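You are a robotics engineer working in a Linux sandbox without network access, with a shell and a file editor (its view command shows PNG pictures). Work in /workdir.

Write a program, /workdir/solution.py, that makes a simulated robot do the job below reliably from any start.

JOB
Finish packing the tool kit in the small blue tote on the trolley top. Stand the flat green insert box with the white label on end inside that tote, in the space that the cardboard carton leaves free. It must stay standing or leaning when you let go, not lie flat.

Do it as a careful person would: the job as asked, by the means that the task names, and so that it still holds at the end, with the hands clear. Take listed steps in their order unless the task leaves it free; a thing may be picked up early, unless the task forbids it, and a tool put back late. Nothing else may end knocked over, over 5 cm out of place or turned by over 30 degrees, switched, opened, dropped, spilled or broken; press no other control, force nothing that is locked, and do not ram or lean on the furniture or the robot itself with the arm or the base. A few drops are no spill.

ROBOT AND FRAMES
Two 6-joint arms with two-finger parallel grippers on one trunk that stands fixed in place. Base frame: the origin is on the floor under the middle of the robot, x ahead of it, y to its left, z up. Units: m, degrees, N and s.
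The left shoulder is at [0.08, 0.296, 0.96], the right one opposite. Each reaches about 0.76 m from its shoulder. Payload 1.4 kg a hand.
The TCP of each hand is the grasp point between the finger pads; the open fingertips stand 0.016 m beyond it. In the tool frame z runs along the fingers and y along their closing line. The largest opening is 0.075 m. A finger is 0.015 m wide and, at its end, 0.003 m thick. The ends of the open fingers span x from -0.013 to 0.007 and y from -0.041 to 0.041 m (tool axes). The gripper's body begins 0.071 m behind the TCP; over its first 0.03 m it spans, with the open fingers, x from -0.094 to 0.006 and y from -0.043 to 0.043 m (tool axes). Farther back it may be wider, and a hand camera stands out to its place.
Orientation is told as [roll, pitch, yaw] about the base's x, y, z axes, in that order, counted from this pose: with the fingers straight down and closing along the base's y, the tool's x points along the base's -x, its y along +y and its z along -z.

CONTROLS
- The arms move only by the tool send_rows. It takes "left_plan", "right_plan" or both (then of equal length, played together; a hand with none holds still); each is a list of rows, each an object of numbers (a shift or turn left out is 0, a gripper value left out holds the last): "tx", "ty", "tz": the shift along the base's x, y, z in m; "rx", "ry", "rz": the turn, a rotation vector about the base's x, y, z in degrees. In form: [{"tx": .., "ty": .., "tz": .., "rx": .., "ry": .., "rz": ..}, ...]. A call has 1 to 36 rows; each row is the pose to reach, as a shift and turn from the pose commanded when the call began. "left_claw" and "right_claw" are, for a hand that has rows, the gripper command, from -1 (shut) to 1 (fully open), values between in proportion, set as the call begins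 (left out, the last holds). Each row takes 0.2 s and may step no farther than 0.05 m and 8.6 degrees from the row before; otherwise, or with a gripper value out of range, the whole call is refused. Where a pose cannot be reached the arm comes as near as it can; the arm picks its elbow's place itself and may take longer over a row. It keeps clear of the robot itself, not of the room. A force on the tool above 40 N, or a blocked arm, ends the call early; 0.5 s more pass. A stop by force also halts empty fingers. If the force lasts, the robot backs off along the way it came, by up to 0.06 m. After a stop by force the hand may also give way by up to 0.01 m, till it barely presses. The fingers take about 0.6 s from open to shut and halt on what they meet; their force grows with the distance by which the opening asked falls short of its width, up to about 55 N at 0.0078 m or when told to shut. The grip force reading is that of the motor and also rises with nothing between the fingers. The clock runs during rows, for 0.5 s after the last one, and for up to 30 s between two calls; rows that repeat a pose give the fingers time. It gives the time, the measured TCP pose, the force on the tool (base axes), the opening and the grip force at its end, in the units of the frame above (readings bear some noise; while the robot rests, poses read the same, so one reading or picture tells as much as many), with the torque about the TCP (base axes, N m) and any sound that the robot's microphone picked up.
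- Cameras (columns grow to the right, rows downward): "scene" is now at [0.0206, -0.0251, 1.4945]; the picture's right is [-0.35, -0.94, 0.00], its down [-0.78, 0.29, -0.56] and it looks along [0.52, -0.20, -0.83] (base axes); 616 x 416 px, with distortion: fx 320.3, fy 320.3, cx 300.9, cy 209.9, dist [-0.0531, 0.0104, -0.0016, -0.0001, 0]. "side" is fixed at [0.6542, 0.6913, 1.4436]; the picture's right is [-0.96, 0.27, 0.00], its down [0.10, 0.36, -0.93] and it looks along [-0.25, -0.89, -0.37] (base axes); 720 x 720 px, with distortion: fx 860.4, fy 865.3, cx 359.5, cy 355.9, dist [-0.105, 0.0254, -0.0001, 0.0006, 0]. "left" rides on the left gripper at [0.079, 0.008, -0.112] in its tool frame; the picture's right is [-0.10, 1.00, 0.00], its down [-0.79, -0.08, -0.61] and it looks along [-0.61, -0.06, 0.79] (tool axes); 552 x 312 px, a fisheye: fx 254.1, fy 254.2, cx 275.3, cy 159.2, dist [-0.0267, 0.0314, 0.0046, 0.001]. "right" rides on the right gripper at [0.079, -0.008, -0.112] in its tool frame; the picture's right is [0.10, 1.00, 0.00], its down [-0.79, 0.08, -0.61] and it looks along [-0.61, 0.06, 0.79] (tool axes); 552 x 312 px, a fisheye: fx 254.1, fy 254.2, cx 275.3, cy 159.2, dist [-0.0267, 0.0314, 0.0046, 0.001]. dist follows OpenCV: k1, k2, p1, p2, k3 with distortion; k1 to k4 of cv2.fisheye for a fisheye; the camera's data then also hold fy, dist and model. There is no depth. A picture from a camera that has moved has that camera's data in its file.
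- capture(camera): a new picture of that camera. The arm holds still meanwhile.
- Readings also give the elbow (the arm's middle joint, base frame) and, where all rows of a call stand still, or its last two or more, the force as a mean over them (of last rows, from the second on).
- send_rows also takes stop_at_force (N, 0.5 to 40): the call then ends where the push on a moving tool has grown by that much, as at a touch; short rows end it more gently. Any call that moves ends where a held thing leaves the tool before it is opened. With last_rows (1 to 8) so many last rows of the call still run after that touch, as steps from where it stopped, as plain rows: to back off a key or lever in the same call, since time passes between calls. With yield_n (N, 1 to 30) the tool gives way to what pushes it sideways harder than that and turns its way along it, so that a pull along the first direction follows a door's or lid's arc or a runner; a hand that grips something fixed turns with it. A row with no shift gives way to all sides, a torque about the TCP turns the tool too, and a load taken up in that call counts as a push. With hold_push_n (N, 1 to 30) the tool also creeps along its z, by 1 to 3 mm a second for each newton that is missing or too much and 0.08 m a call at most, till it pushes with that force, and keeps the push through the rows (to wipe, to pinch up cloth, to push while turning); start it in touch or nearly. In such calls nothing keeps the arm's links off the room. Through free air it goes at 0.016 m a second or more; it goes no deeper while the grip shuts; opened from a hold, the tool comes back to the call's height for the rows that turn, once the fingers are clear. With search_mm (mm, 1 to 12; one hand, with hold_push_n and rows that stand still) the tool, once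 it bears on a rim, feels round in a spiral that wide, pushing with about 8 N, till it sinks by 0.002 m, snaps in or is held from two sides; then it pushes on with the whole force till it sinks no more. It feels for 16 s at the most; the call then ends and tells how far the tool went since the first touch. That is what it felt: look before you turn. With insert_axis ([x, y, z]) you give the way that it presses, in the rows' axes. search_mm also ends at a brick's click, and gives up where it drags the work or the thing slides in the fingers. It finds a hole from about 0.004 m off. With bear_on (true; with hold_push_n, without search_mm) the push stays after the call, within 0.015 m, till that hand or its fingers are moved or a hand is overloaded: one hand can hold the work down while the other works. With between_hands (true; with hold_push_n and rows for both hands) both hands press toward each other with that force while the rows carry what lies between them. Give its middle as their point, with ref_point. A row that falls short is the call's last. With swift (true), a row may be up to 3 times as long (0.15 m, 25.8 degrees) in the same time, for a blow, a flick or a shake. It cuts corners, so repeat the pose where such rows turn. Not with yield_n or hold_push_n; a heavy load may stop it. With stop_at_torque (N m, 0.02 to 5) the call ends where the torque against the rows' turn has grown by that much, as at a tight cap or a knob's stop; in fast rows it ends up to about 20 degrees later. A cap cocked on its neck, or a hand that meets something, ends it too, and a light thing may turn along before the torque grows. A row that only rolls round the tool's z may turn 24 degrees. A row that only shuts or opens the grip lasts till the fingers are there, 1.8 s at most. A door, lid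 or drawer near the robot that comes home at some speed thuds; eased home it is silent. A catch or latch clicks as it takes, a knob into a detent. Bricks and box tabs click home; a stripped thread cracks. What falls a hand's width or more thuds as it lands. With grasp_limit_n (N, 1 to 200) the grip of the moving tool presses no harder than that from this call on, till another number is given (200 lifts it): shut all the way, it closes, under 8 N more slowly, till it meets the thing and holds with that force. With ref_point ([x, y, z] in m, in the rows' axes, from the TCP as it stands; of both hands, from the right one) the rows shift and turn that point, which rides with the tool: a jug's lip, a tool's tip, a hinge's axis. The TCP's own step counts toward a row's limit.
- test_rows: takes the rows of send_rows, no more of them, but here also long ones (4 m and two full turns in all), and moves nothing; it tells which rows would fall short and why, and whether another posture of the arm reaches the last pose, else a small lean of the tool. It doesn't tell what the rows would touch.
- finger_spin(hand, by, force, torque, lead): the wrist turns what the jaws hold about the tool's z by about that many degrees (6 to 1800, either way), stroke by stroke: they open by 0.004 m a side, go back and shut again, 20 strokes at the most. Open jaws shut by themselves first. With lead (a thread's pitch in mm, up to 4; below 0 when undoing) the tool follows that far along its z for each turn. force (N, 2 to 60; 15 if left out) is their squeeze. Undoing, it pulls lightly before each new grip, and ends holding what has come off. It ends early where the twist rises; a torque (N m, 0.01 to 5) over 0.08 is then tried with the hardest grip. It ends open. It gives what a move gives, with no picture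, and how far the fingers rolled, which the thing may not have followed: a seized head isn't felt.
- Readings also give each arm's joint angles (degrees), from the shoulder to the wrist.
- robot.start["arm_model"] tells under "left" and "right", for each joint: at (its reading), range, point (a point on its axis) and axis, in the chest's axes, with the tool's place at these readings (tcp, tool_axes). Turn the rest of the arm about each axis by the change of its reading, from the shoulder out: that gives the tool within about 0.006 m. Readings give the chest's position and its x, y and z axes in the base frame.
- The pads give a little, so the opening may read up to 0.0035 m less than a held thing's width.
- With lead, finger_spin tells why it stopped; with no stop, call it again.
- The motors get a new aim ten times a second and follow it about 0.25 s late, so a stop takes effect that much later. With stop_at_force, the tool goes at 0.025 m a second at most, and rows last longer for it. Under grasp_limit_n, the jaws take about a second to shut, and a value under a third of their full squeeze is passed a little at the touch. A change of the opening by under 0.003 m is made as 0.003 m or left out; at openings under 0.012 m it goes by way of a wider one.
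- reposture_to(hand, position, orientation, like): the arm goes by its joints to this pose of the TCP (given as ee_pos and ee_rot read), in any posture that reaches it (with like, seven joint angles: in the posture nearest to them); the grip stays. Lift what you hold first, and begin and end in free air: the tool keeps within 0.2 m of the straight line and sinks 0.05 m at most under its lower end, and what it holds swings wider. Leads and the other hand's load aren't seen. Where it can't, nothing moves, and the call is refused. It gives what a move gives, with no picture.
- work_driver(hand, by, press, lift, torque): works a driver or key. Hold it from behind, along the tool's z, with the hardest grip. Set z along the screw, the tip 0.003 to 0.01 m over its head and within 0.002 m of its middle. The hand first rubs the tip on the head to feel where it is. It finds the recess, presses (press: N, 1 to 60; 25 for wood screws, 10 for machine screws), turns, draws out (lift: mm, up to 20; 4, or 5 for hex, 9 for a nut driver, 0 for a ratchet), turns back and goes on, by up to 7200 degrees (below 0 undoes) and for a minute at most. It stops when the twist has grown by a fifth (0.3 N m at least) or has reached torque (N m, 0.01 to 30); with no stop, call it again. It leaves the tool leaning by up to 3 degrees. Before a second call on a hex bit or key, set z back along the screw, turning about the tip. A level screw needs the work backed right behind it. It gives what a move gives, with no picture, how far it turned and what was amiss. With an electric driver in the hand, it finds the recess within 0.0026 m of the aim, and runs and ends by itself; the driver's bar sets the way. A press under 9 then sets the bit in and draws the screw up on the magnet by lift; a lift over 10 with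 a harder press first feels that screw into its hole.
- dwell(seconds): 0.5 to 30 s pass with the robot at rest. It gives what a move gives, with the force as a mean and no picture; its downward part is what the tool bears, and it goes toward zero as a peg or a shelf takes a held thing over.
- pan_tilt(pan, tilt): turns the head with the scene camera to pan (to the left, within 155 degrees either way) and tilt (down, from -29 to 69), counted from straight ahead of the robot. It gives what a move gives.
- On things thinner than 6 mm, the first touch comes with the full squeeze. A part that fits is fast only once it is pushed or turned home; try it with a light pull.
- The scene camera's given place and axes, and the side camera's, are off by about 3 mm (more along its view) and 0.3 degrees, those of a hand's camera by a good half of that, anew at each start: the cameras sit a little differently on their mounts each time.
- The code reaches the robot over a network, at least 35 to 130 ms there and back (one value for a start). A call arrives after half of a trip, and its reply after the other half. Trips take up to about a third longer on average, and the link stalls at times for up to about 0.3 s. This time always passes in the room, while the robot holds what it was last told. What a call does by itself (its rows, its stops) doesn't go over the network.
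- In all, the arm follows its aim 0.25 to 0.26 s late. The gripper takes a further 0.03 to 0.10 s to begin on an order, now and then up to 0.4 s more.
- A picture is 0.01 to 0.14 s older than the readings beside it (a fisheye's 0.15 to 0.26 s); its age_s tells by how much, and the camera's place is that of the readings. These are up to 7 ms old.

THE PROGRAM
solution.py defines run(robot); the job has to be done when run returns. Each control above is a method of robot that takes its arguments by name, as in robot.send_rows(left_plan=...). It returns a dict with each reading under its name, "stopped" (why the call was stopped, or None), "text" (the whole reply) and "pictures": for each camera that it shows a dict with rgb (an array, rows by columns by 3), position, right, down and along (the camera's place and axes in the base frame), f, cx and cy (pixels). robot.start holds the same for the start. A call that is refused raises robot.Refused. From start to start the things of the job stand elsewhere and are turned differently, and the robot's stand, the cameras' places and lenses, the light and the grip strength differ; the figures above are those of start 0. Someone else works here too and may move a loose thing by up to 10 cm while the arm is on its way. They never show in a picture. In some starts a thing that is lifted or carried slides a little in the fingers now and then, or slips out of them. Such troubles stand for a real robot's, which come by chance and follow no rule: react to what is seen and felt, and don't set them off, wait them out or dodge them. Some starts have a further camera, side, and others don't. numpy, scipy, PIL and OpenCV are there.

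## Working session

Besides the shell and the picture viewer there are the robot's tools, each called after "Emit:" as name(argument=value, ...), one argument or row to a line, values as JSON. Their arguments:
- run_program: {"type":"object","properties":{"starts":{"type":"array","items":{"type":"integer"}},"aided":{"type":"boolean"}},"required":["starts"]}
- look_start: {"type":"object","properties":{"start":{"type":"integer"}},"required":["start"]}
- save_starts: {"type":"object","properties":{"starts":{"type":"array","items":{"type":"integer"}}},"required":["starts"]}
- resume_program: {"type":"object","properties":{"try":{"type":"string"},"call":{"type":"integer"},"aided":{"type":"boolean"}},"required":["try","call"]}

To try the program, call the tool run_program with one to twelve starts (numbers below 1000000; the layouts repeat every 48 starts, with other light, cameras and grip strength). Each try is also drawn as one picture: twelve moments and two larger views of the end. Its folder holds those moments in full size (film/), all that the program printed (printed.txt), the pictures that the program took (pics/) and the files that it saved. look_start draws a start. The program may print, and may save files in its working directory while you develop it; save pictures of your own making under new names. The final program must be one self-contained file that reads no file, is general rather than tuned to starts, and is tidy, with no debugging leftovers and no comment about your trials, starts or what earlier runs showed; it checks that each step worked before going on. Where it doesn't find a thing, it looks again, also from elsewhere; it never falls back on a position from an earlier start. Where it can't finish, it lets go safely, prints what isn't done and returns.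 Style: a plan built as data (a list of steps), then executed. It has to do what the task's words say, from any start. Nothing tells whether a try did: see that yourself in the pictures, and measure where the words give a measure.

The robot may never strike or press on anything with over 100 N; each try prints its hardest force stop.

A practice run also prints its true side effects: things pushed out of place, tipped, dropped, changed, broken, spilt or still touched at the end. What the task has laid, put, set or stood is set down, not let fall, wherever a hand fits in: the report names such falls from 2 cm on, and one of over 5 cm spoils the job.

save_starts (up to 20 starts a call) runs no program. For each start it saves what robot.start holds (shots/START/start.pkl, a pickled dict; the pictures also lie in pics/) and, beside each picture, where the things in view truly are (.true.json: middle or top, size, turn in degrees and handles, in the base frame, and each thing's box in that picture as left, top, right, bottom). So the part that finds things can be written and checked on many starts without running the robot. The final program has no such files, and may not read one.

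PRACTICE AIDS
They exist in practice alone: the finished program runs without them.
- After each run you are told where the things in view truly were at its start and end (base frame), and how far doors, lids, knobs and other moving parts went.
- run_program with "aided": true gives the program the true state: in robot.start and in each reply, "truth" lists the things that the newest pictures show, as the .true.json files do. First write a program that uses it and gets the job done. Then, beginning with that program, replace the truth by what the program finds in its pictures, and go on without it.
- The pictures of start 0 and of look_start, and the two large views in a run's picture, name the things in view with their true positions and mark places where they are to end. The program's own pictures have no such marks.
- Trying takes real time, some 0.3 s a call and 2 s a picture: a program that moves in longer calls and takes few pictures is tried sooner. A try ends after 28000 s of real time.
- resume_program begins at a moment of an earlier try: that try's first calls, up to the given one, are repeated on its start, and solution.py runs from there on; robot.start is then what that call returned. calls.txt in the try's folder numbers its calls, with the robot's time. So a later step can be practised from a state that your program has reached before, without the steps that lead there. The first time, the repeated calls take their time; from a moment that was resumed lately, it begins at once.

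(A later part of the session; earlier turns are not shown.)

```bash
cd /workdir && ls && wc -l src/*.py && cat mk.sh && cat src/a_head.py
```

```text
dev.py
exp.py
exp0.npy
lg.py
lib0.py
lst.py
mk.sh
mkexp.py
mont.py
nt.sh
o1.txt
o2.txt
pics
rel.py
runs
shots
solution.py
src
src_v1
start0
t1.py
t10.py
t11.py
t12.py
t13.py
t14.py
t2.py
t3.py
t4.py
t5.py
t6.py
t7.py
t8.py
t9.py
   82 src/a_head.py
  326 src/b_vision.py
  212 src/c_arm.py
  175 src/d_plan.py
  315 src/e_steps.py
   36 src/z_dev.py
   43 src/z_exp.py
   22 src/z_tmp.py
 1211 total
cd /workdir; cat src/a_head.py src/b_vision.py src/c_arm.py src/d_plan.py src/e_steps.py src/z_dev.py > solution.py; python -c "exec(open('solution.py').read())"
"""Stand the insert box on end in the tote, leaning on a wall beside the carton.

The right hand takes the lying box across its width near one end, tips it
upright, sets its foot on the tote's floor and lets it lean on the wall. A box
that lies where this grip is out of reach is first raked nearer or set down
again at a better place. Each round looks, builds a list of steps and runs it.

Poses are 4 x 4 matrices in the base frame. Units are metres and degrees.
"""
from collections import namedtuple
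from itertools import product

import cv2
import numpy as np
from scipy.spatial.transform import Rotation

# The work place. The box's frame has x along it and z out of its label.
TOP = 0.900
BOX = np.array([0.096, 0.040, 0.013])
LID = np.array([0.094, 0.038, 0.0055])
TOTE = np.array([0.200, 0.140, 0.100])
RIM = np.array([0.208, 0.148, 0.008])
TOTE_INSIDE = np.array([0.194, 0.134])
TOTE_FLOOR = TOP + 0.005
CARTON_HEIGHT = 0.040


# ---------------------------------------------------------------- geometry

def turn(axis, angle):
    """Poses that turn about one axis; angle may be an array."""
    a = np.radians(angle)
    i, j = {"x": (1, 2), "y": (2, 0), "z": (0, 1)}[axis]
    pose = np.tile(np.eye(4), np.shape(a) + (1, 1))
    pose[..., i, i] = pose[..., j, j] = np.cos(a)
    pose[..., j, i] = np.sin(a)
    pose[..., i, j] = -np.sin(a)
    return pose


def shift(x=0.0, y=0.0, z=0.0):
    """Poses that only shift; the arguments may be arrays."""
    offset = np.stack(np.broadcast_arrays(x, y, z), axis=-1)
    pose = np.tile(np.eye(4), offset.shape[:-1] + (1, 1))
    pose[..., :3, 3] = offset
    return pose


def place(pose, points):
    """Points given in a frame (or in many), told in its parent frame."""
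    return points @ np.swapaxes(pose[..., :3, :3], -1, -2) + pose[..., None, :3, 3]


def nudged(pose, change):
    """The pose shifted by change[:3] and turned on the spot by change[3:]."""
    new = pose.copy()
    new[:3, :3] = Rotation.from_rotvec(change[3:], degrees=True).as_matrix() @ pose[:3, :3]
    new[:3, 3] += change[:3]
    return new


def difference(pose, origin):
    """The change that nudges origin onto pose."""
    spin = Rotation.from_matrix(pose[:3, :3] @ origin[:3, :3].T).as_rotvec(degrees=True)
    return np.r_[pose[:3, 3] - origin[:3, 3], spin]


def heading(pose):
    return np.degrees(np.arctan2(pose[1, 0], pose[0, 0]))


def grid(*ranges):
    """All combinations of the ranges, as one array for each of them."""
    return np.array(list(product(*ranges)), float).T


def cuboid(size, centre=(0, 0, 0)):
    """The four lower and the four upper corners."""
    ring = [(-1, -1), (1, -1), (1, 1), (-1, 1)]
    return np.array([(x, y, z) for z in (-1, 1) for x, y in ring]) * np.divide(size, 2) + centre
```

```bash
cd /workdir && cat src/b_vision.py
```

```text
# ------------------------------------------------------------------ vision

FACES = [(3, 2, 1, 0), (4, 5, 6, 7), (0, 1, 5, 4), (1, 2, 6, 5), (2, 3, 7, 6), (3, 0, 4, 7)]
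LID_CORNERS = cuboid(LID, (0, 0, (BOX[2] - LID[2]) / 2))
BASE_CORNERS = cuboid(BOX - (0, 0, LID[2]), (0, 0, LID[2] / 2))
TOTE_CORNERS = np.r_[cuboid(TOTE + (0.002, 0.002, 0), (0, 0, TOTE[2] / 2))[:4],
                     cuboid(RIM, (0, 0, TOTE[2] - RIM[2] / 2))[4:]]
CELL, FINE_CELL = 0.002, 0.0008
WORK_AREA = (0.15, 1.10, -0.65, 0.55)
PROBES = np.diag([2e-4] * 3 + [0.2] * 3)
ON_THE_TOP = (0.05, 0.05, 0.0002, 0.05, 0.05, 20)

Face = namedtuple("Face", "label_up view")


def project(picture, points):
    """Pixel places of points in the base frame; NaN for those out of sight."""
    axes = np.array([picture["right"], picture["down"], picture["along"]])
    x, y, z = np.moveaxis((points - np.asarray(picture["position"])) @ axes.T, -1, 0)
    k = picture["dist"]
    radius = np.hypot(x, y) + 1e-9
    angle = np.arctan2(radius, z)
    if picture["model"] == "fisheye":
        scale = angle * np.polyval([k[3], k[2], k[1], k[0], 1], angle ** 2) / radius
        u, v = x * scale, y * scale
    else:
        a, b = x / np.maximum(z, 1e-3), y / np.maximum(z, 1e-3)
        r2 = a * a + b * b
        scale = np.polyval([k[4], k[1], k[0], 1], r2)
        u = a * scale + 2 * k[2] * a * b + k[3] * (r2 + 2 * a * a)
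        v = b * scale + k[2] * (r2 + 2 * b * b) + 2 * k[3] * a * b
    pixels = np.stack([picture["f"] * u + picture["cx"], picture["fy"] * v + picture["cy"]], -1)
    return np.where((angle < 1.05)[..., None], pixels, np.nan)


def sample(image, pixels):
    """The image's values at an array of pixel places; NaN outside it."""
    at = np.nan_to_num(pixels, nan=-9).astype(np.float32)
    return cv2.remap(np.float32(image), at[..., 0], at[..., 1], cv2.INTER_LINEAR,
                     borderValue=(np.nan,) * 3)


def top_view(picture, height, area=WORK_AREA):
    """The points of a level plane and the colours that the picture shows there."""
    x, y = np.meshgrid(np.arange(*area[:2], CELL), np.arange(*area[2:], CELL), indexing="ij")
    points = np.stack([x, y, np.full_like(x, height)], -1)
    return points, sample(picture["rgb"], project(picture, points))


def tints(colours):
    """Red and blue against green as log ratios, which a shadow leaves alone."""
    logs = np.log(np.float32(colours) + 8)
    return logs[..., 0] - logs[..., 1], logs[..., 2] - logs[..., 1]


def is_blue(colours):
    red, blue = tints(colours)
    return (blue > 0.35) & (red < -0.2)


def is_mat(colours):
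    red, blue = tints(colours)
    return (red < -0.25) & (blue < 0.1) & (colours[..., 1] > 25)


def is_card(colours):
    red, blue = tints(colours)
    return (red > 0.05) & (blue < -0.2) & (colours[..., 0] > 50)


def paleness(colours, mat_red):
    """1 on the label and the clear lid, 0 on the mat, the tote and the hand."""
    red, blue = tints(colours)
    neutral = np.clip((red + 0.42) / 0.2, 0, 1) * (red < 0.25) * (np.abs(blue) < 0.35)
    bright = np.clip((colours[..., 0] / mat_red - 0.9) / 0.8, 0, 1)
    return np.nan_to_num(neutral * bright)


def greenness(colours):
    """1 on the box's own vivid green, 0 on the duller mat and on all else."""
    red, blue = tints(colours)
    return np.nan_to_num(np.clip((-0.65 - red) / 0.25, 0, 1) * (blue < 0.1))


def extra_green(colours):
    return colours[..., 1] - np.maximum(colours[..., 0], 0.45 * colours[..., 2])


def likeness(colours, label_up, mat_red=20):
    return paleness(colours, mat_red) if label_up else greenness(colours)


def blobs(mask):
    """The connected patches of a mask, largest first."""
    mask = cv2.morphologyEx(np.uint8(mask), cv2.MORPH_OPEN, np.ones((3, 3), np.uint8))
    _, labels, stats, _ = cv2.connectedComponentsWithStats(mask)
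    return [labels == k + 1 for k in np.argsort(-stats[1:, cv2.CC_STAT_AREA])[:4]]


def outline(corners, pose, eye):
    """Points along the edges that bound a body seen from eye, and their directions."""
    at = place(pose, corners)
    edges = set()
    for face in FACES:
        a, b, c = at[list(face[:3])]
        if np.cross(b - a, c - b) @ (eye - a) > 0:
            edges ^= {frozenset(pair) for pair in zip(face, face[1:] + face[:1])}
    points, ways = [], []
    for a, b in (corners[sorted(edge)] for edge in edges or [(4, 5)]):
        length = np.linalg.norm(b - a)
        if length > 0.02:
            points.append(a + np.linspace(0.1, 0.9, 10 + int(length / 0.01))[:, None] * (b - a))
            ways.append(np.tile((b - a) / length, (len(points[-1]), 1)))
    return np.concatenate(points), np.concatenate(ways)


def improve(change, misses, spread, weigh):
    """One Gauss-Newton step on the change of a pose, held back by its spread."""
    miss = misses(change)
    slope = np.stack([(miss - misses(change + probe)) / probe.sum() for probe in PROBES], 1)
    known = np.isfinite(slope).all(1)
    slope, miss, weight = slope[known], miss[known], weigh(miss)[known]
    stiffness = np.array(spread) ** -2.0
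    return change + np.linalg.solve(slope.T * weight @ slope + np.diag(stiffness),
                                    slope.T @ (weight * miss) - change * stiffness)


def fit_outline(picture, image, corners, guess, spread, reach):
    """Fit a body to the edges of an image that is brighter on it than round it.

    spread tells how far each of the six coordinates may stray from the guess,
    and reach how many pixels off the edges may be. Returns the pose and the
    share of the outline that lies on an edge.
    """
    image = cv2.GaussianBlur(np.float32(image), (0, 0), 0.7)
    change = np.zeros(6)
    for span in np.geomspace(reach, 2, 6):
        pose = nudged(guess, change)
        points, ways = outline(corners, pose, np.asarray(picture["position"]))
        pixels = project(picture, place(pose, points))
        along = project(picture, place(pose, points + 1e-3 * ways)) - pixels
        along /= np.linalg.norm(along, axis=1, keepdims=True)
        out = along[:, ::-1] * (1, -1)
        middle = project(picture, place(pose, corners).mean(0))
        out *= np.sign(np.sum(out * (pixels - middle), 1, keepdims=True))
        steps = np.arange(-span - 0.5, span + 0.6, 0.25)
        rays = pixels[:, None] + steps[:, None] * out[:, None]
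        profile = sum(sample(image, rays + k * along[:, None]) for k in (-1, 0, 1)) / 3
        drop = np.nan_to_num(profile[:, :-4] - profile[:, 4:])
        peak = np.argmax(drop * np.exp(-0.5 * (steps[2:-2] / span) ** 2), 1)
        peak = np.clip(peak, 1, drop.shape[1] - 2)
        before, strength, after = (drop[np.arange(len(peak)), peak + k] for k in (-1, 0, 1))
        between = 0.125 * (before - after) / np.minimum(before + after - 2 * strength, -1e-6)
        seen = strength > 4
        edge = (pixels + (steps[2 + peak] + np.clip(between, -0.25, 0.25))[:, None] * out)[seen]

        def misses(trial):
            pixels = project(picture, place(nudged(guess, trial), points[seen]))
            return np.sum((edge - pixels) * out[seen], 1)

        trust = np.minimum(strength[seen] / 12, 1)
        for _ in range(4):
            change = improve(change, misses, spread, lambda miss: trust / (1 + (4 * miss / span) ** 2))
    in_sight = np.isfinite(profile[:, len(steps) // 2]).sum()
    return nudged(guess, change), np.sum(np.abs(misses(change)) < 1) / max(in_sight, 0.3 * len(points))


def find_top(picture):
    """The outline of the trolley's green top, or None."""
    points, colours = top_view(picture, TOP)
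    mat = is_mat(colours) & (colours[..., 1] > 0.62 * np.nanmedian(colours[is_mat(colours), 1]))
    found = blobs(cv2.erode(np.uint8(mat), np.ones((5, 5), np.uint8)))
    if not found or found[0].sum() * CELL ** 2 < 0.1:
        return None
    return cv2.convexHull(np.float32(points[found[0], :2]))[:, 0]


def fit_tote(picture, guess, spread, reach):
    """The tote's pose near a guess and the share of its outline that was found."""
    return fit_outline(picture, np.float32(picture["rgb"]) @ (0, -1, 1), TOTE_CORNERS, guess, spread, reach)


def find_tote(picture):
    """The pose of the middle of the tote's foot, with x along it, or None."""
    points, colours = top_view(picture, TOP + TOTE[2])
    for blob in blobs(is_blue(colours)):
        seen = np.float32(points[blob, :2])
        if not 0.015 < len(seen) * CELL ** 2 < 0.09:
            continue
        hull = cv2.convexHull(seen)[:, 0]
        ways = turn("z", np.arange(0, 360, 7.5))[:, :2, 0]
        eye = np.asarray(picture["position"])
        squeeze = (eye[2] - TOP - TOTE[2]) / (eye[2] - TOP - TOTE_CORNERS[:, 2:])
        best = None
        for yaw in range(0, 180, 3):
            pose = shift(*hull.mean(0), TOP) @ turn("z", yaw)
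            for _ in range(3):
                drawn = eye[:2] + (place(pose, TOTE_CORNERS)[:, :2] - eye[:2]) * squeeze
                gaps = (hull @ ways.T).max(0) - (drawn @ ways.T).max(0)
                pose[:2, 3] += 2 * gaps @ ways / len(ways)
            if best is None or np.abs(gaps).mean() < best[0]:
                best = np.abs(gaps).mean(), pose
        pose, share = fit_tote(picture, best[1], ON_THE_TOP, 7)
        if share > 0.6:
            return pose
    return None


def find_carton(picture, tote):
    """The stretch of the tote's length that the carton takes up, or None."""
    x, y = np.meshgrid(*(np.arange(-half, half, CELL) for half in TOTE_INSIDE / 2), indexing="ij")
    inside = np.stack([x, y, np.full_like(x, TOTE_FLOOR - TOP + CARTON_HEIGHT)], -1)
    found = blobs(is_card(sample(picture["rgb"], project(picture, place(tote, inside)))))
    if not found or found[0].sum() * CELL ** 2 < 0.0004:
        return None
    return x[found[0]].min(), x[found[0]].max()


def find_clutter(picture, top):
    """Poses and half sizes of the dark things on the top."""
    points, colours = top_view(picture, TOP + 0.02)
    red, blue = tints(colours)
    dark = (np.abs(red) < 0.2) & (np.abs(blue) < 0.3) & (colours[..., 1] < np.median(colours[is_mat(colours), 1]))
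    on_top = cv2.fillConvexPoly(np.zeros(dark.shape, np.uint8), np.int32((top - points[0, 0, :2]) / CELL)[:, ::-1], 1)
    found = [blob for blob in blobs(dark & cv2.erode(on_top, np.ones((15, 15)))) if blob.sum() * CELL ** 2 > 0.004]
    return [(shift(*middle, TOP) @ turn("z", yaw), np.r_[np.divide(size, 2), 0.05])
            for middle, size, yaw in (cv2.minAreaRect(np.float32(points[blob, :2])) for blob in found)]


def match_box(picture, height, area, label_up, least):
    """Level poses at which the picture shows something like the box's upper face, best first."""
    points, colours = top_view(picture, height + BOX[2], area)
    mat = is_mat(colours)
    like = np.float32(likeness(colours, label_up, max(np.median(colours[mat, 0]), 35) if mat.any() else 35))
    unknown = np.float32(is_blue(colours))
    steps = np.arange(-34, 35) * CELL
    cells = np.stack(np.meshgrid(steps, steps, indexing="ij"), -1)
    yaws, scores = range(0, 180, 6), []
    for yaw in yaws:
        beyond = (np.abs(cells @ turn("z", yaw)[:2, :2]) - LID[:2] / 2).max(-1)
        core, ring = (np.float32(part / part.sum()) for part in (beyond < -0.002, abs(beyond - 0.008) < 0.004))
        scores.append(cv2.filter2D(like, -1, core - ring) / np.maximum(1 - 0.8 * cv2.filter2D(unknown, -1, core), 0.5))
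    best = np.max(scores, 0)
    while best.max() > least:
        at = np.unravel_index(np.argmax(best), best.shape)
        yield shift(*points[at][:2], height + BOX[2] / 2) @ turn("z", yaws[np.argmax([s[at] for s in scores])])
        best[np.linalg.norm(points - points[at], axis=-1) < 0.05] = 0


def fit_box(picture, guess, label_up, spread, reach):
    """The box's pose near a guess and the share of the outline of its upper part that was found."""
    rgb = np.float32(picture["rgb"])
    image, corners = (rgb[..., ::2].min(-1), LID_CORNERS) if label_up else (extra_green(rgb), BASE_CORNERS)
    return fit_outline(picture, image, corners, guess, spread, reach)


def find_box(picture, room):
    """The pose of the box where it lies flat on the top, and whether its label is up; or None."""
    for label_up in (True, False):
        for guess in match_box(picture, TOP, WORK_AREA, label_up, 0.72):
            ray = np.linspace(guess[:3, 3], picture["position"], 200)
            if room.on_top(ray[0]) > 0 and not room.in_tote(ray[0]) and room.distance(ray).min() > 0.002:
                pose, share = fit_box(picture, guess, label_up, ON_THE_TOP, 0.012 * picture["f"] / np.linalg.norm(ray[-1] - ray[0]))
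                if share > 0.6:
                    return pose, label_up
    return None


def shows_box(picture, poses):
    """Whether the picture shows the upper half of the box's face at one of these poses."""
    x, y = grid(np.linspace(0, 0.042, 12), np.linspace(-0.013, 0.013, 7))
    colours = sample(picture["rgb"], project(picture, place(poses, np.c_[x, y, 0 * x + BOX[2] / 2])))
    return max(likeness(colours, label_up).mean(-1).max() for label_up in (True, False)) > 0.7


def face_view(picture, pose, label_up, margin=(0, 0)):
    """The upper face of a box at this pose, straightened: its label, or else its green against the rest."""
    rows, columns = np.add((56, 21) if label_up else (70, 33), margin)
    x, y = np.mgrid[-rows:rows + 1, -columns:columns + 1] * FINE_CELL
    colours = sample(picture["rgb"], project(picture, place(pose, np.stack([x, y, 0 * x + BOX[2] / 2], -1))))
    view = np.log(colours[..., 1] + 8) if label_up else extra_green(colours)
    hidden = np.isnan(colours[..., 1]) | (is_blue(colours) & label_up)
    return np.where(cv2.dilate(np.uint8(hidden), np.ones((7, 7))), np.nan, view)


def detail(view, blur):
    """The detail of a view at one scale, free of light and shade."""
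    known = np.isfinite(view)
    fine, coarse = (cv2.GaussianBlur(np.nan_to_num(view), (0, 0), width)
                    / (cv2.GaussianBlur(np.float32(known), (0, 0), width) + 1e-6) for width in (blur, 3 * blur))
    rest = np.where(known, fine - coarse, np.nan)
    return rest / np.sqrt(np.nansum(rest ** 2) / (known.sum() + 1) + 1e-6)


def track_face(picture, face, guesses, spread):
    """The box's pose at which an earlier view of its face fits the picture, and how well it fits.

    The search begins round each of the guesses, of which the first is the likeliest.
    """
    margin, starts = np.array([35, 12]), []
    for guess in guesses:
        wide = face_view(picture, guess, face.label_up, margin)
        scores = cv2.matchTemplate(*(np.float32(np.nan_to_num(detail(view, 2))) for view in (wide, face.view)),
                                   cv2.TM_CCORR_NORMED)
        offset = np.unravel_index(np.argmax(scores), scores.shape) - margin
        starts.append((scores.max(), guess @ shift(*offset * FINE_CELL)))
    change = difference(max(starts, key=lambda start: start[0])[1], guesses[0])
    for blur in (3, 1.5):

        def misses(trial):
            view = face_view(picture, nudged(guesses[0], trial), face.label_up)
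            return (detail(face.view + 0 * view, blur) - detail(view + 0 * face.view, blur)).ravel()

        for _ in range(8):
            change = improve(change, misses, spread, lambda miss: 0.2 / blur ** 2 / (1 + (2 * miss) ** 2))
    miss = misses(change)
    miss = miss[np.isfinite(miss)]
    return nudged(guesses[0], change), 1 - np.mean(miss ** 2) / 2 if len(miss) > 0.35 * face.view.size else 0


def seen_from(picture, frame):
    """The same picture with its camera told in another frame."""
    axes = {name: np.asarray(picture[name]) @ frame[:3, :3] for name in ("right", "down", "along")}
    return {**picture, **axes, "position": (picture["position"] - frame[:3, 3]) @ frame[:3, :3]}
```

```bash
cd /workdir && cat src/c_arm.py
```

```text
# ------------------------------------------------------ the arm and its room

BASE = np.array([0.06, -0.30, 0.96])
SHOULDER_OUT = 0.02
LINKS = np.array([0.264, 0.2523, 0.074])
ELBOW_BEND = 13.76
WRIST = np.array([-0.044, 0.0, -0.1663])
JOINT_RANGE = np.array([[-148, -88, 2, -88, 2, -118], [173, 118, 175, 88, 178, 118]])
TIP = 0.016
FULL_OPENING = 0.075
BOX_POINTS = grid(np.linspace(-0.5, 0.5, 9), (-0.5, 0.5), (-0.5, 0.5)).T * BOX


def arm_chain(joints):
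    """Tool poses, places of the elbow and the two wrist joints, and the wrist's frames."""
    swing, shoulder, elbow, pitch, side, roll = np.moveaxis(joints, -1, 0)
    slopes = np.radians(np.stack([shoulder, shoulder + elbow - ELBOW_BEND, shoulder + elbow + pitch], -1))
    out, up = np.cumsum(LINKS * np.sin(slopes), -1), np.cumsum(LINKS * np.cos(slopes), -1)
    knots = BASE + place(turn("z", swing), np.stack([SHOULDER_OUT + out, 0 * out, up], -1))
    wrist = turn("z", swing) @ turn("y", shoulder + elbow + pitch)
    wrist[..., :3, 3] = knots[..., 2, :]
    return wrist @ turn("x", side - 90) @ turn("z", roll) @ shift(*-WRIST), knots, wrist


def solve_arm(poses):
    """Joint angles for tool poses, and the ease of each: below 0 it is out of reach."""
    x, y, z = np.moveaxis(place(poses, WRIST[None])[..., 0, :] - BASE, -1, 0)
    swing = np.degrees(np.arctan2(y, x))
    m = turn("z", -swing) @ poses
    pitch = np.arctan2(m[..., 0, 2], m[..., 2, 2]) % (2 * np.pi)
    side = np.arcsin(np.clip(-m[..., 1, 2], -1, 1))
    roll = np.arctan2(m[..., 1, 0], m[..., 1, 1])
    upper, fore, stub = LINKS
    out, up = np.hypot(x, y) - SHOULDER_OUT - stub * np.sin(pitch), z - stub * np.cos(pitch)
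    span = np.hypot(out, up)
    bend = np.arccos(np.clip((span ** 2 - upper ** 2 - fore ** 2) / (2 * upper * fore), -1, 1))
    shoulder = np.degrees(np.arctan2(out, up) - np.arctan2(fore * np.sin(bend), upper + fore * np.cos(bend)))
    elbow = np.degrees(bend) + ELBOW_BEND
    joints = np.stack([swing, shoulder, elbow, np.degrees(pitch) - shoulder - elbow,
                       np.degrees(side) + 90, np.degrees(roll)], -1)
    to_stops = np.minimum(joints - JOINT_RANGE[0], JOINT_RANGE[1] - joints).min(-1)
    return joints, np.minimum(upper + fore - span, 0.002 * to_stops)


def hand_balls(opening):
    """Balls (x, y, z, radius; tool frame) that cover the hand, the four at its tips first."""
    half = opening / 2
    wide = max(0.045, half + 0.026)
    tip = [(-0.009, 0.002, TIP), (0.007, 0.002, TIP), (0.007, 0.005, 0.006), (-0.016, 0.004, 0.007), (-0.022, 0.005, 0)]
    balls = [[(x, s * (half + y), z, 0) for x, y, z in tip for s in (-1, 1)]]
    for s in (-1, 1):
        balls += [np.linspace((0.007, s * (half + 0.009), -0.008, 0), (0.007, s * wide, -0.06, 0), 5),
                  np.linspace((-0.031, s * (half + 0.007), -0.011, 0), (-0.05, s * (half + 0.012), -0.033, 0), 3),
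                  np.linspace((-0.07, s * (half + 0.015), -0.044, 0), (-0.095, s * wide, -0.055, 0), 3)]
        balls += [np.linspace((0.008, s * wide, z, 0), (-0.097, s * wide, z, 0), 8) for z in (-0.058, -0.08)]
    balls += [np.linspace((x, -0.03, -0.072, 0.01), (x, 0.03, -0.072, 0.01), 4) for x in (-0.002, -0.088)]
    balls += [np.linspace((-0.044, 0, -0.1, 0.033), (-0.044, 0, -0.17, 0.033), 4),
              np.linspace((-0.01, -0.004, -0.112, 0.008), (0.07, -0.008, -0.122, 0.008), 8),
              [(0.084, -0.008, -0.122, 0.021), (-0.088, 0, -0.105, 0.02)]]
    return np.concatenate(balls)


def outside(points, half):
    """Signed distance of points from a rectangle or cuboid round the origin."""
    beyond = np.abs(points) - half
    return np.linalg.norm(np.maximum(beyond, 0), axis=-1) + np.minimum(beyond.max(-1), 0)


class Room(namedtuple("Room", "top tote carton clutter")):
    """The top's outline, the tote's pose, the carton's stretch in it and other things."""

    def on_top(self, point):
        """How far inside the edge of the top a point lies."""
        return cv2.pointPolygonTest(self.top, (float(point[0]), float(point[1])), True)

    def in_tote(self, point):
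        return outside(place(np.linalg.inv(self.tote), point[None])[0, :2], TOTE[:2] / 2) < 0

    def distance(self, points):
        """Distance of points from all that stands on or beside the top."""
        local = place(np.linalg.inv(self.tote), points)
        wall = np.maximum(outside(local[..., :2], RIM[:2] / 2), -outside(local[..., :2], TOTE_INSIDE / 2))
        above = local[..., 2] - TOTE[2]
        gaps = [np.where((wall > 0) & (above > 0), np.hypot(wall, above), np.maximum(wall, above)),
                outside(local - (np.mean(self.carton), 0, 0),
                        (np.ptp(self.carton) / 2, 0.035, TOTE_FLOOR - TOP + CARTON_HEIGHT)),
                points[..., 1] - self.top[:, 1].min() + 0.025]
        gaps += [outside(place(np.linalg.inv(pose), points), half) for pose, half in self.clutter]
        return np.min(gaps, axis=0)

    def box_gap(self, poses):
        """For poses of the box, its distance from the other things."""
        return self.distance(place(poses, BOX_POINTS)).min(-1)

    def clearance(self, joints, opening, grip=None):
        """The least gap round the arm and the box in its grip; fingertips may touch the top."""
        tool, knots, wrist = arm_chain(joints)
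        balls = hand_balls(opening)
        if grip is not None:
            balls = np.r_[balls, np.c_[place(np.linalg.inv(grip), BOX_POINTS), np.zeros(len(BOX_POINTS))]]
        share = np.linspace(0, 1, 5)[:, None]
        forearm = knots[..., 1:2, :] * (1 - share) + knots[..., :1, :] * share
        motor = place(wrist, np.array([(-0.045, 0, 0), (-0.07, 0, 0)]))
        points = np.concatenate([place(tool, balls[:, :3]), forearm, motor], -2)
        radii = np.r_[balls[:, 3], 0.05, 0.035, 0.035, 0.04, 0.06, 0.04, 0.04]
        height = points[..., 2] - TOP
        height[..., np.flatnonzero(np.linalg.norm(balls[:, :3], axis=1) < 0.075)] += 0.03
        return (np.minimum(self.distance(points), height) - radii).min(-1)

    def leeway(self, poses, opening):
        """For tool poses, the lesser of the clearance and the (scaled) ease of reach."""
        joints, ease = solve_arm(poses)
        ease, within = np.array(0.7 * ease), ease > 0
        ease[within] = np.minimum(ease[within], self.clearance(joints[within], opening))
        return ease


def claw(opening):
    return 2 * opening / FULL_OPENING - 1


class Trouble(Exception):
    """A step did not work."""


class Hand:
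    """The right arm, moved by rows, with its newest reading."""

    def __init__(self, robot):
        self.robot = robot
        self.reading = robot.start

    @property
    def pose(self):
        roll, pitch, yaw = self.reading["right_ee_rot"]
        return shift(*self.reading["right_ee_pos"]) @ turn("z", yaw) @ turn("y", pitch) @ turn("x", roll) @ turn("y", 180)

    @property
    def joints(self):
        return np.delete(self.reading["right_joint angles"], 2)

    @property
    def opening(self):
        return self.reading["right_gripper_width"]

    def follow(self, poses, **options):
        """Run through the poses; tells whether that went without a stop."""
        origin = self.pose
        for first in range(0, len(poses), 36):
            part = poses[first:first + 36]
            rows = [dict(zip(("tx", "ty", "tz", "rx", "ry", "rz"), difference(pose, origin).tolist()))
                    for pose in part]
            self.reading = self.robot.send_rows(right_plan=rows, **options)
            if self.reading["stopped"]:
                return False
            origin = part[-1]
        return True

    def glide(self, goal, stride=0.015, **options):
        """Go to a pose along a straight line."""
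        start = self.pose
        change = difference(goal, start)
        count = int(max(np.linalg.norm(change[:3]) / stride, np.linalg.norm(change[3:]) / 5)) + 1
        return self.follow([nudged(start, change * k / count) for k in range(1, count + 1)], **options)

    def settle(self, goal, tolerance=0.0015, stride=0.015):
        """Go to a pose and make up for the joints' sag and friction."""
        for _ in range(5):
            if not self.glide(goal, stride):
                raise Trouble(self.reading["stopped"])
            miss = difference(goal, self.pose)
            if np.linalg.norm(miss[:3]) < tolerance and np.linalg.norm(miss[3:]) < 1.5:
                return
        if np.linalg.norm(miss[:3]) > tolerance + 0.006:
            raise Trouble("the hand does not get to its place")

    def travel(self, room, joints, grip=None, **options):
        """Go to a set of joint angles, clear of what stands in the room."""
        if not self.follow(route(room, self.joints, joints, self.opening, grip), **options):
            raise Trouble(self.reading["stopped"])

    def jaws(self, opening, **options):
        self.follow([self.pose] * 4, right_claw=claw(opening), **options)

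    def look(self, camera):
        return self.robot.capture(camera=camera)["pictures"][camera]


def route(room, start, goal, opening, grip=None):
    """Tool poses from one set of joint angles to another, arching over or round what is in the way."""
    t = np.linspace(0, 1, 121)[:, None]
    blend, arch = t * t * (3 - 2 * t), np.sin(np.pi * t)
    best = -np.inf, None
    for swing, lift in sorted(product((0, -8, -16), (0, 8, 16, 24, 34)), key=lambda way: way[1] - 2 * way[0]):
        joints = start + (goal - start) * blend + arch * (swing, -lift, 0, 0, 0, 0)
        gaps = room.clearance(joints, opening, grip) if room else np.ones(len(t))
        wanted = np.minimum(0.035, np.minimum(gaps[0] + 0.1 * t[:, 0], gaps[-1] + 0.1 * (1 - t[:, 0])))
        if (gaps - wanted).min() > best[0]:
            best = (gaps - wanted).min(), joints, gaps.min() - min(0.003, gaps[0], gaps[-1])
        if best[0] > -0.004:
            break
    if best[2] < -0.003:
        raise Trouble("no free way for the arm")
    poses = arm_chain(best[1])[0]
    moves = np.array([difference(b, a) for a, b in zip(poses, poses[1:])])
    stride = 0.032 if grip is None else 0.02
    effort = np.maximum(np.linalg.norm(moves[:, :3], axis=1) / stride, np.linalg.norm(moves[:, 3:], axis=1) / 6.5)
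    effort = np.r_[0, np.cumsum(effort + 0.03)]
    marks = np.linspace(0, effort[-1], int(effort[-1]) + 2)[1:]
    return arm_chain(np.stack([np.interp(marks, effort, angles) for angles in best[1].T], -1))[0]
```

```bash
cd /workdir && cat src/d_plan.py
```

```text
# ------------------------------------------------------- choosing the moves

GRIP_OPENING = 0.062
RELEASE_OPENING = 0.054
DRAG_OPENING = 0.014
END_GRIP = 0.031
LOOK_FROM = 0.05
FOOT = shift(-BOX[0] / 2, 0, -BOX[2] / 2)
WALLS = (0, 90, 180, 270)

Move = namedtuple("Move", "kind box grip opening goal")
Stand = namedtuple("Stand", "wall above final leeway")


def grip_on_box(end=0.0, along=0.0, tilt=0.0, twist=0.0, roll=0.0, opening=GRIP_OPENING, height=0.001):
    """Tool poses in the box's frame, with the lowest fingertip at height over the top.

    end turns the whole about the box's upright, along moves the fingers away
    from the middle and tilt points them toward the hand's camera.
    """
    attitude = turn("z", twist) @ turn("x", roll) @ turn("y", 180 + np.asarray(tilt)) @ shift(z=-TIP)
    lowest = place(attitude, hand_balls(opening)[:4, :3])[..., 2].min(-1)
    return turn("z", end) @ shift(along, 0, height - BOX[2] / 2 - lowest) @ attitude


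def backed_off(pose, distance):
    """The tool drawn up from the top and a little toward its camera, which then sees the whole box."""
    way = pose[..., :3, 0] * (0.4, 0.4, 0) + (0, 0, 1)
    way *= distance / np.linalg.norm(way, axis=-1, keepdims=True)
    return shift(*np.moveaxis(way, -1, 0)) @ pose


def approach_leeway(room, poses, opening):
    return np.minimum(room.leeway(poses, opening), room.leeway(backed_off(poses, LOOK_FROM), opening))


def within_reach(goal, planned, pivot):
    """The goal, turned about a frame on the tool toward the planned attitude as far as the reach asks."""
    spin = difference(planned, goal) * (0, 0, 0, 1, 1, 1)
    poses = np.array([nudged(goal @ pivot, spin * share) for share in (0, 0.4, 0.7, 1)]) @ np.linalg.inv(pivot)
    return poses[np.argmax(np.minimum(solve_arm(poses)[1], 0.006))]


def between(start, goal, count):
    """Poses on the straight way from start to goal, both included."""
    change = difference(goal, start)
    return np.array([nudged(start, change * share) for share in np.linspace(0, 1, count)])


def leaning_box(tote, wall, along, lean, foot_to_wall):
    """Poses of the box with its back to a wall of the tote and its top leaning that way."""
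    depth = np.where(wall % 180 == 0, *TOTE_INSIDE) / 2
    foot = tote @ turn("z", wall) @ shift(depth - foot_to_wall, along, TOTE_FLOOR - TOP)
    return foot @ turn("y", lean - 90) @ np.linalg.inv(FOOT)


def resting_boxes(room, wall):
    """The poses in which the box stands on end beside the carton, leaning on this wall."""
    along, lean = grid(np.arange(-0.08, 0.081, 0.004), (8, 14, 20, 26))
    boxes = leaning_box(room.tote, wall, along, lean, BOX[0] * np.sin(np.radians(lean)))
    return boxes[room.box_gap(boxes) > -0.004]


def choose_stand(room, grip, walls=WALLS, least=0.005):
    """Where a box in this grip is best stood, with the pose above it to start from, or None.

    It is let go past its tipping point, so that it sinks against the wall, and
    with its foot near enough to the wall not to slide away.
    """
    wall, along, lean, foot_to_wall = grid(walls, np.arange(-0.05, 0.051, 0.005),
                                           (14, 15.5, 17), (0.031, 0.034))
    boxes = leaning_box(room.tote, wall, along, lean, foot_to_wall)
    length = place(np.linalg.inv(room.tote), boxes[:, :3, 3])[:, 0]
    beside = np.maximum(room.carton[0] - length, length - room.carton[1]) - BOX[1] / 2
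    leeway = np.minimum(room.leeway(boxes @ grip, RELEASE_OPENING), beside / 2)
    merit = np.minimum(leeway, 0.009) + 0.05 * beside - 0.001 * np.abs(lean - 15.5) - 0.5 * foot_to_wall
    for k in [k for k in np.argsort(-merit) if leeway[k] > least][:4]:
        facing = room.tote @ turn("z", wall[k])
        facing[:3, 3] = (boxes[k] @ grip)[:3, 3]
        back, raised, swung = grid((0.015, 0.03, 0.045), (0, 7, 14), (0, -10, 10))
        starts = (facing @ shift(-back, 0, TOTE[2] + 0.02) @ turn("z", swung) @ turn("y", -raised)
                  @ np.linalg.inv(facing) @ boxes[k])
        ways = np.array([between(start, boxes[k], 12) for start in starts])
        gaps = np.minimum(room.leeway(ways @ grip, BOX[1]), room.box_gap(ways) + 0.012)
        ease = np.minimum(gaps, np.linspace(0.02, 0.01, 12)) - np.linspace(0.02, 0.01, 12)
        best = np.argmax(ease.min(1) - 0.02 * back - 1e-4 * (raised + np.abs(swung)))
        if gaps[best].min() > least:
            return Stand(wall[k], starts[best], boxes[k], min(gaps[best].min(), leeway[k]))
    return None


def upright_grips(room):
    """Grips near either end from which the box can be stood in the tote with reach to spare."""
    tilts, leeway = np.arange(10, 26, 3), 0
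    for tote in (room.tote, shift(0.025) @ room.tote):
        stands = [choose_stand(room._replace(tote=tote), grip_on_box(0, END_GRIP, tilt)) for tilt in tilts]
        leeway += np.array([min(stand.leeway, 0.009) if stand else 0 for stand in stands])
    if leeway.max() <= 0:
        raise Trouble("no wall of the tote can be reached")
    end, tilt = grid((0, 180), tilts[leeway >= 0.9 * leeway.max()])
    return grip_on_box(end, END_GRIP, tilt)[np.argsort(np.abs(tilt - 19))]


def carrying_grips():
    """Grips for setting the box down elsewhere, the surest first."""
    end, along, tilt, twist, roll = grid((0, 180), (0, -0.018, -0.033, 0.018, 0.033), np.arange(-40, 21, 10),
                                         (0, -10, 10, -20, 20), (0, -6, 6))
    cost = 150 * np.abs(along) + 0.1 * np.abs(tilt + 10) + 0.4 * np.abs(twist) + 1.2 * np.abs(roll)
    return grip_on_box(end, along, tilt, twist, roll)[np.argsort(cost)]


def lies_free(room, poses, gap):
    on_top = np.array([min(room.on_top(corner) for corner in corners) for corners in place(poses, cuboid(BOX)[:4])])
    return (on_top > 0.025) & (room.box_gap(poses) > gap)


def resting_places(room, box, grips):
    """Free places on the top where one of the grips is easy, the best and nearest first."""
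    x, y, yaw = grid(np.arange(0.32, 0.58, 0.025), np.arange(-0.42, 0.0, 0.025), np.arange(0, 360, 15))
    places = shift(x, y, TOP + BOX[2] / 2) @ turn("z", yaw)
    places = places[lies_free(room, places, 0.035)]
    leeway = np.max([approach_leeway(room, places @ grip, GRIP_OPENING) for grip in grips], axis=0)
    cost = (-np.minimum(leeway, 0.032) + 0.03 * np.linalg.norm(places[:, :3, 3] - box[:3, 3], axis=1)
            - 0.003 * places[:, :3, 0] @ box[:3, 0])
    return places[[k for k in np.argsort(cost) if leeway[k] > 0.02]]


def choose_carry(room, box, final_grips):
    """A grip and a place to set the box down where a final grip is easy, or None."""
    places, grips = resting_places(room, box, final_grips), carrying_grips()
    here = approach_leeway(room, box @ grips, GRIP_OPENING)
    for wanted in (0.018, 0.009):
        for grip in grips[here > wanted][:40]:
            fits = approach_leeway(room, places @ grip, GRIP_OPENING) > 0.015
            if fits.any():
                return Move("carry", box, grip, GRIP_OPENING, places[fits][0])
    return None


def choose_drag(room, box):
    """Fingertips on the box and a place to drag it to where it is easier to take, or None."""
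    way, stroke = grid(np.radians(np.arange(0, 360, 22.5)), (0.04, 0.07, 0.10))
    goals = shift(stroke * np.cos(way), stroke * np.sin(way)) @ box
    ways = np.array([between(box, goal, 5) for goal in goals])
    free = (room.box_gap(ways).min(1) > min(room.box_gap(box), 0.015) - 0.002) & lies_free(room, goals, 0.015)
    later = carrying_grips()[:250]
    merit = [min(approach_leeway(room, goal @ later, GRIP_OPENING).max(), 0.028) for goal in goals[free]]
    end, along, tilt, roll = grid(np.arange(0, 360, 15), (0, -0.018, 0.018, -0.034, 0.034),
                                  np.arange(-45, 1, 9), (0, -12, 12, -24, 24, -40, 40, -55, 55))
    grips = shift(along) @ grip_on_box(end, 0, tilt, 0, roll, DRAG_OPENING, BOX[2] + 0.004)
    cost = 0.2 * np.abs(along) + 2e-4 * np.abs(roll) + 1e-4 * np.abs(tilt + 16)
    here = approach_leeway(room, box @ grips, DRAG_OPENING)
    grips, cost, here = grips[here > 0.004], cost[here > 0.004], here[here > 0.004]
    for poses in ways[free][np.argsort(0.05 * stroke[free] - merit)]:
        leeway = np.minimum(here, room.leeway(poses[1:, None] @ grips, DRAG_OPENING).min(0))
        if np.any(leeway > 0.004):
            best = np.argmax(np.where(leeway > 0.004, np.minimum(leeway, 0.02) - cost, -np.inf))
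            return Move("drag", box, grips[best], DRAG_OPENING, poses[-1])
    return None


def choose_move(room, box):
    """Stand the box in the tote if it lies right for that, else bring it to lie better."""
    grips = upright_grips(room)
    leeway = approach_leeway(room, box @ grips, GRIP_OPENING)
    if leeway.max() > 0.012:
        grip = grips[np.argmax(np.minimum(leeway, 0.018))]
        end_for_end = turn("z", 0 if grip[0, 3] > 0 else 180)
        return Move("stand", box @ end_for_end, end_for_end @ grip, GRIP_OPENING, None)
    move = choose_carry(room, box, grips) or choose_drag(room, box)
    if move is None:
        raise Trouble("the box lies out of reach")
    return move
```

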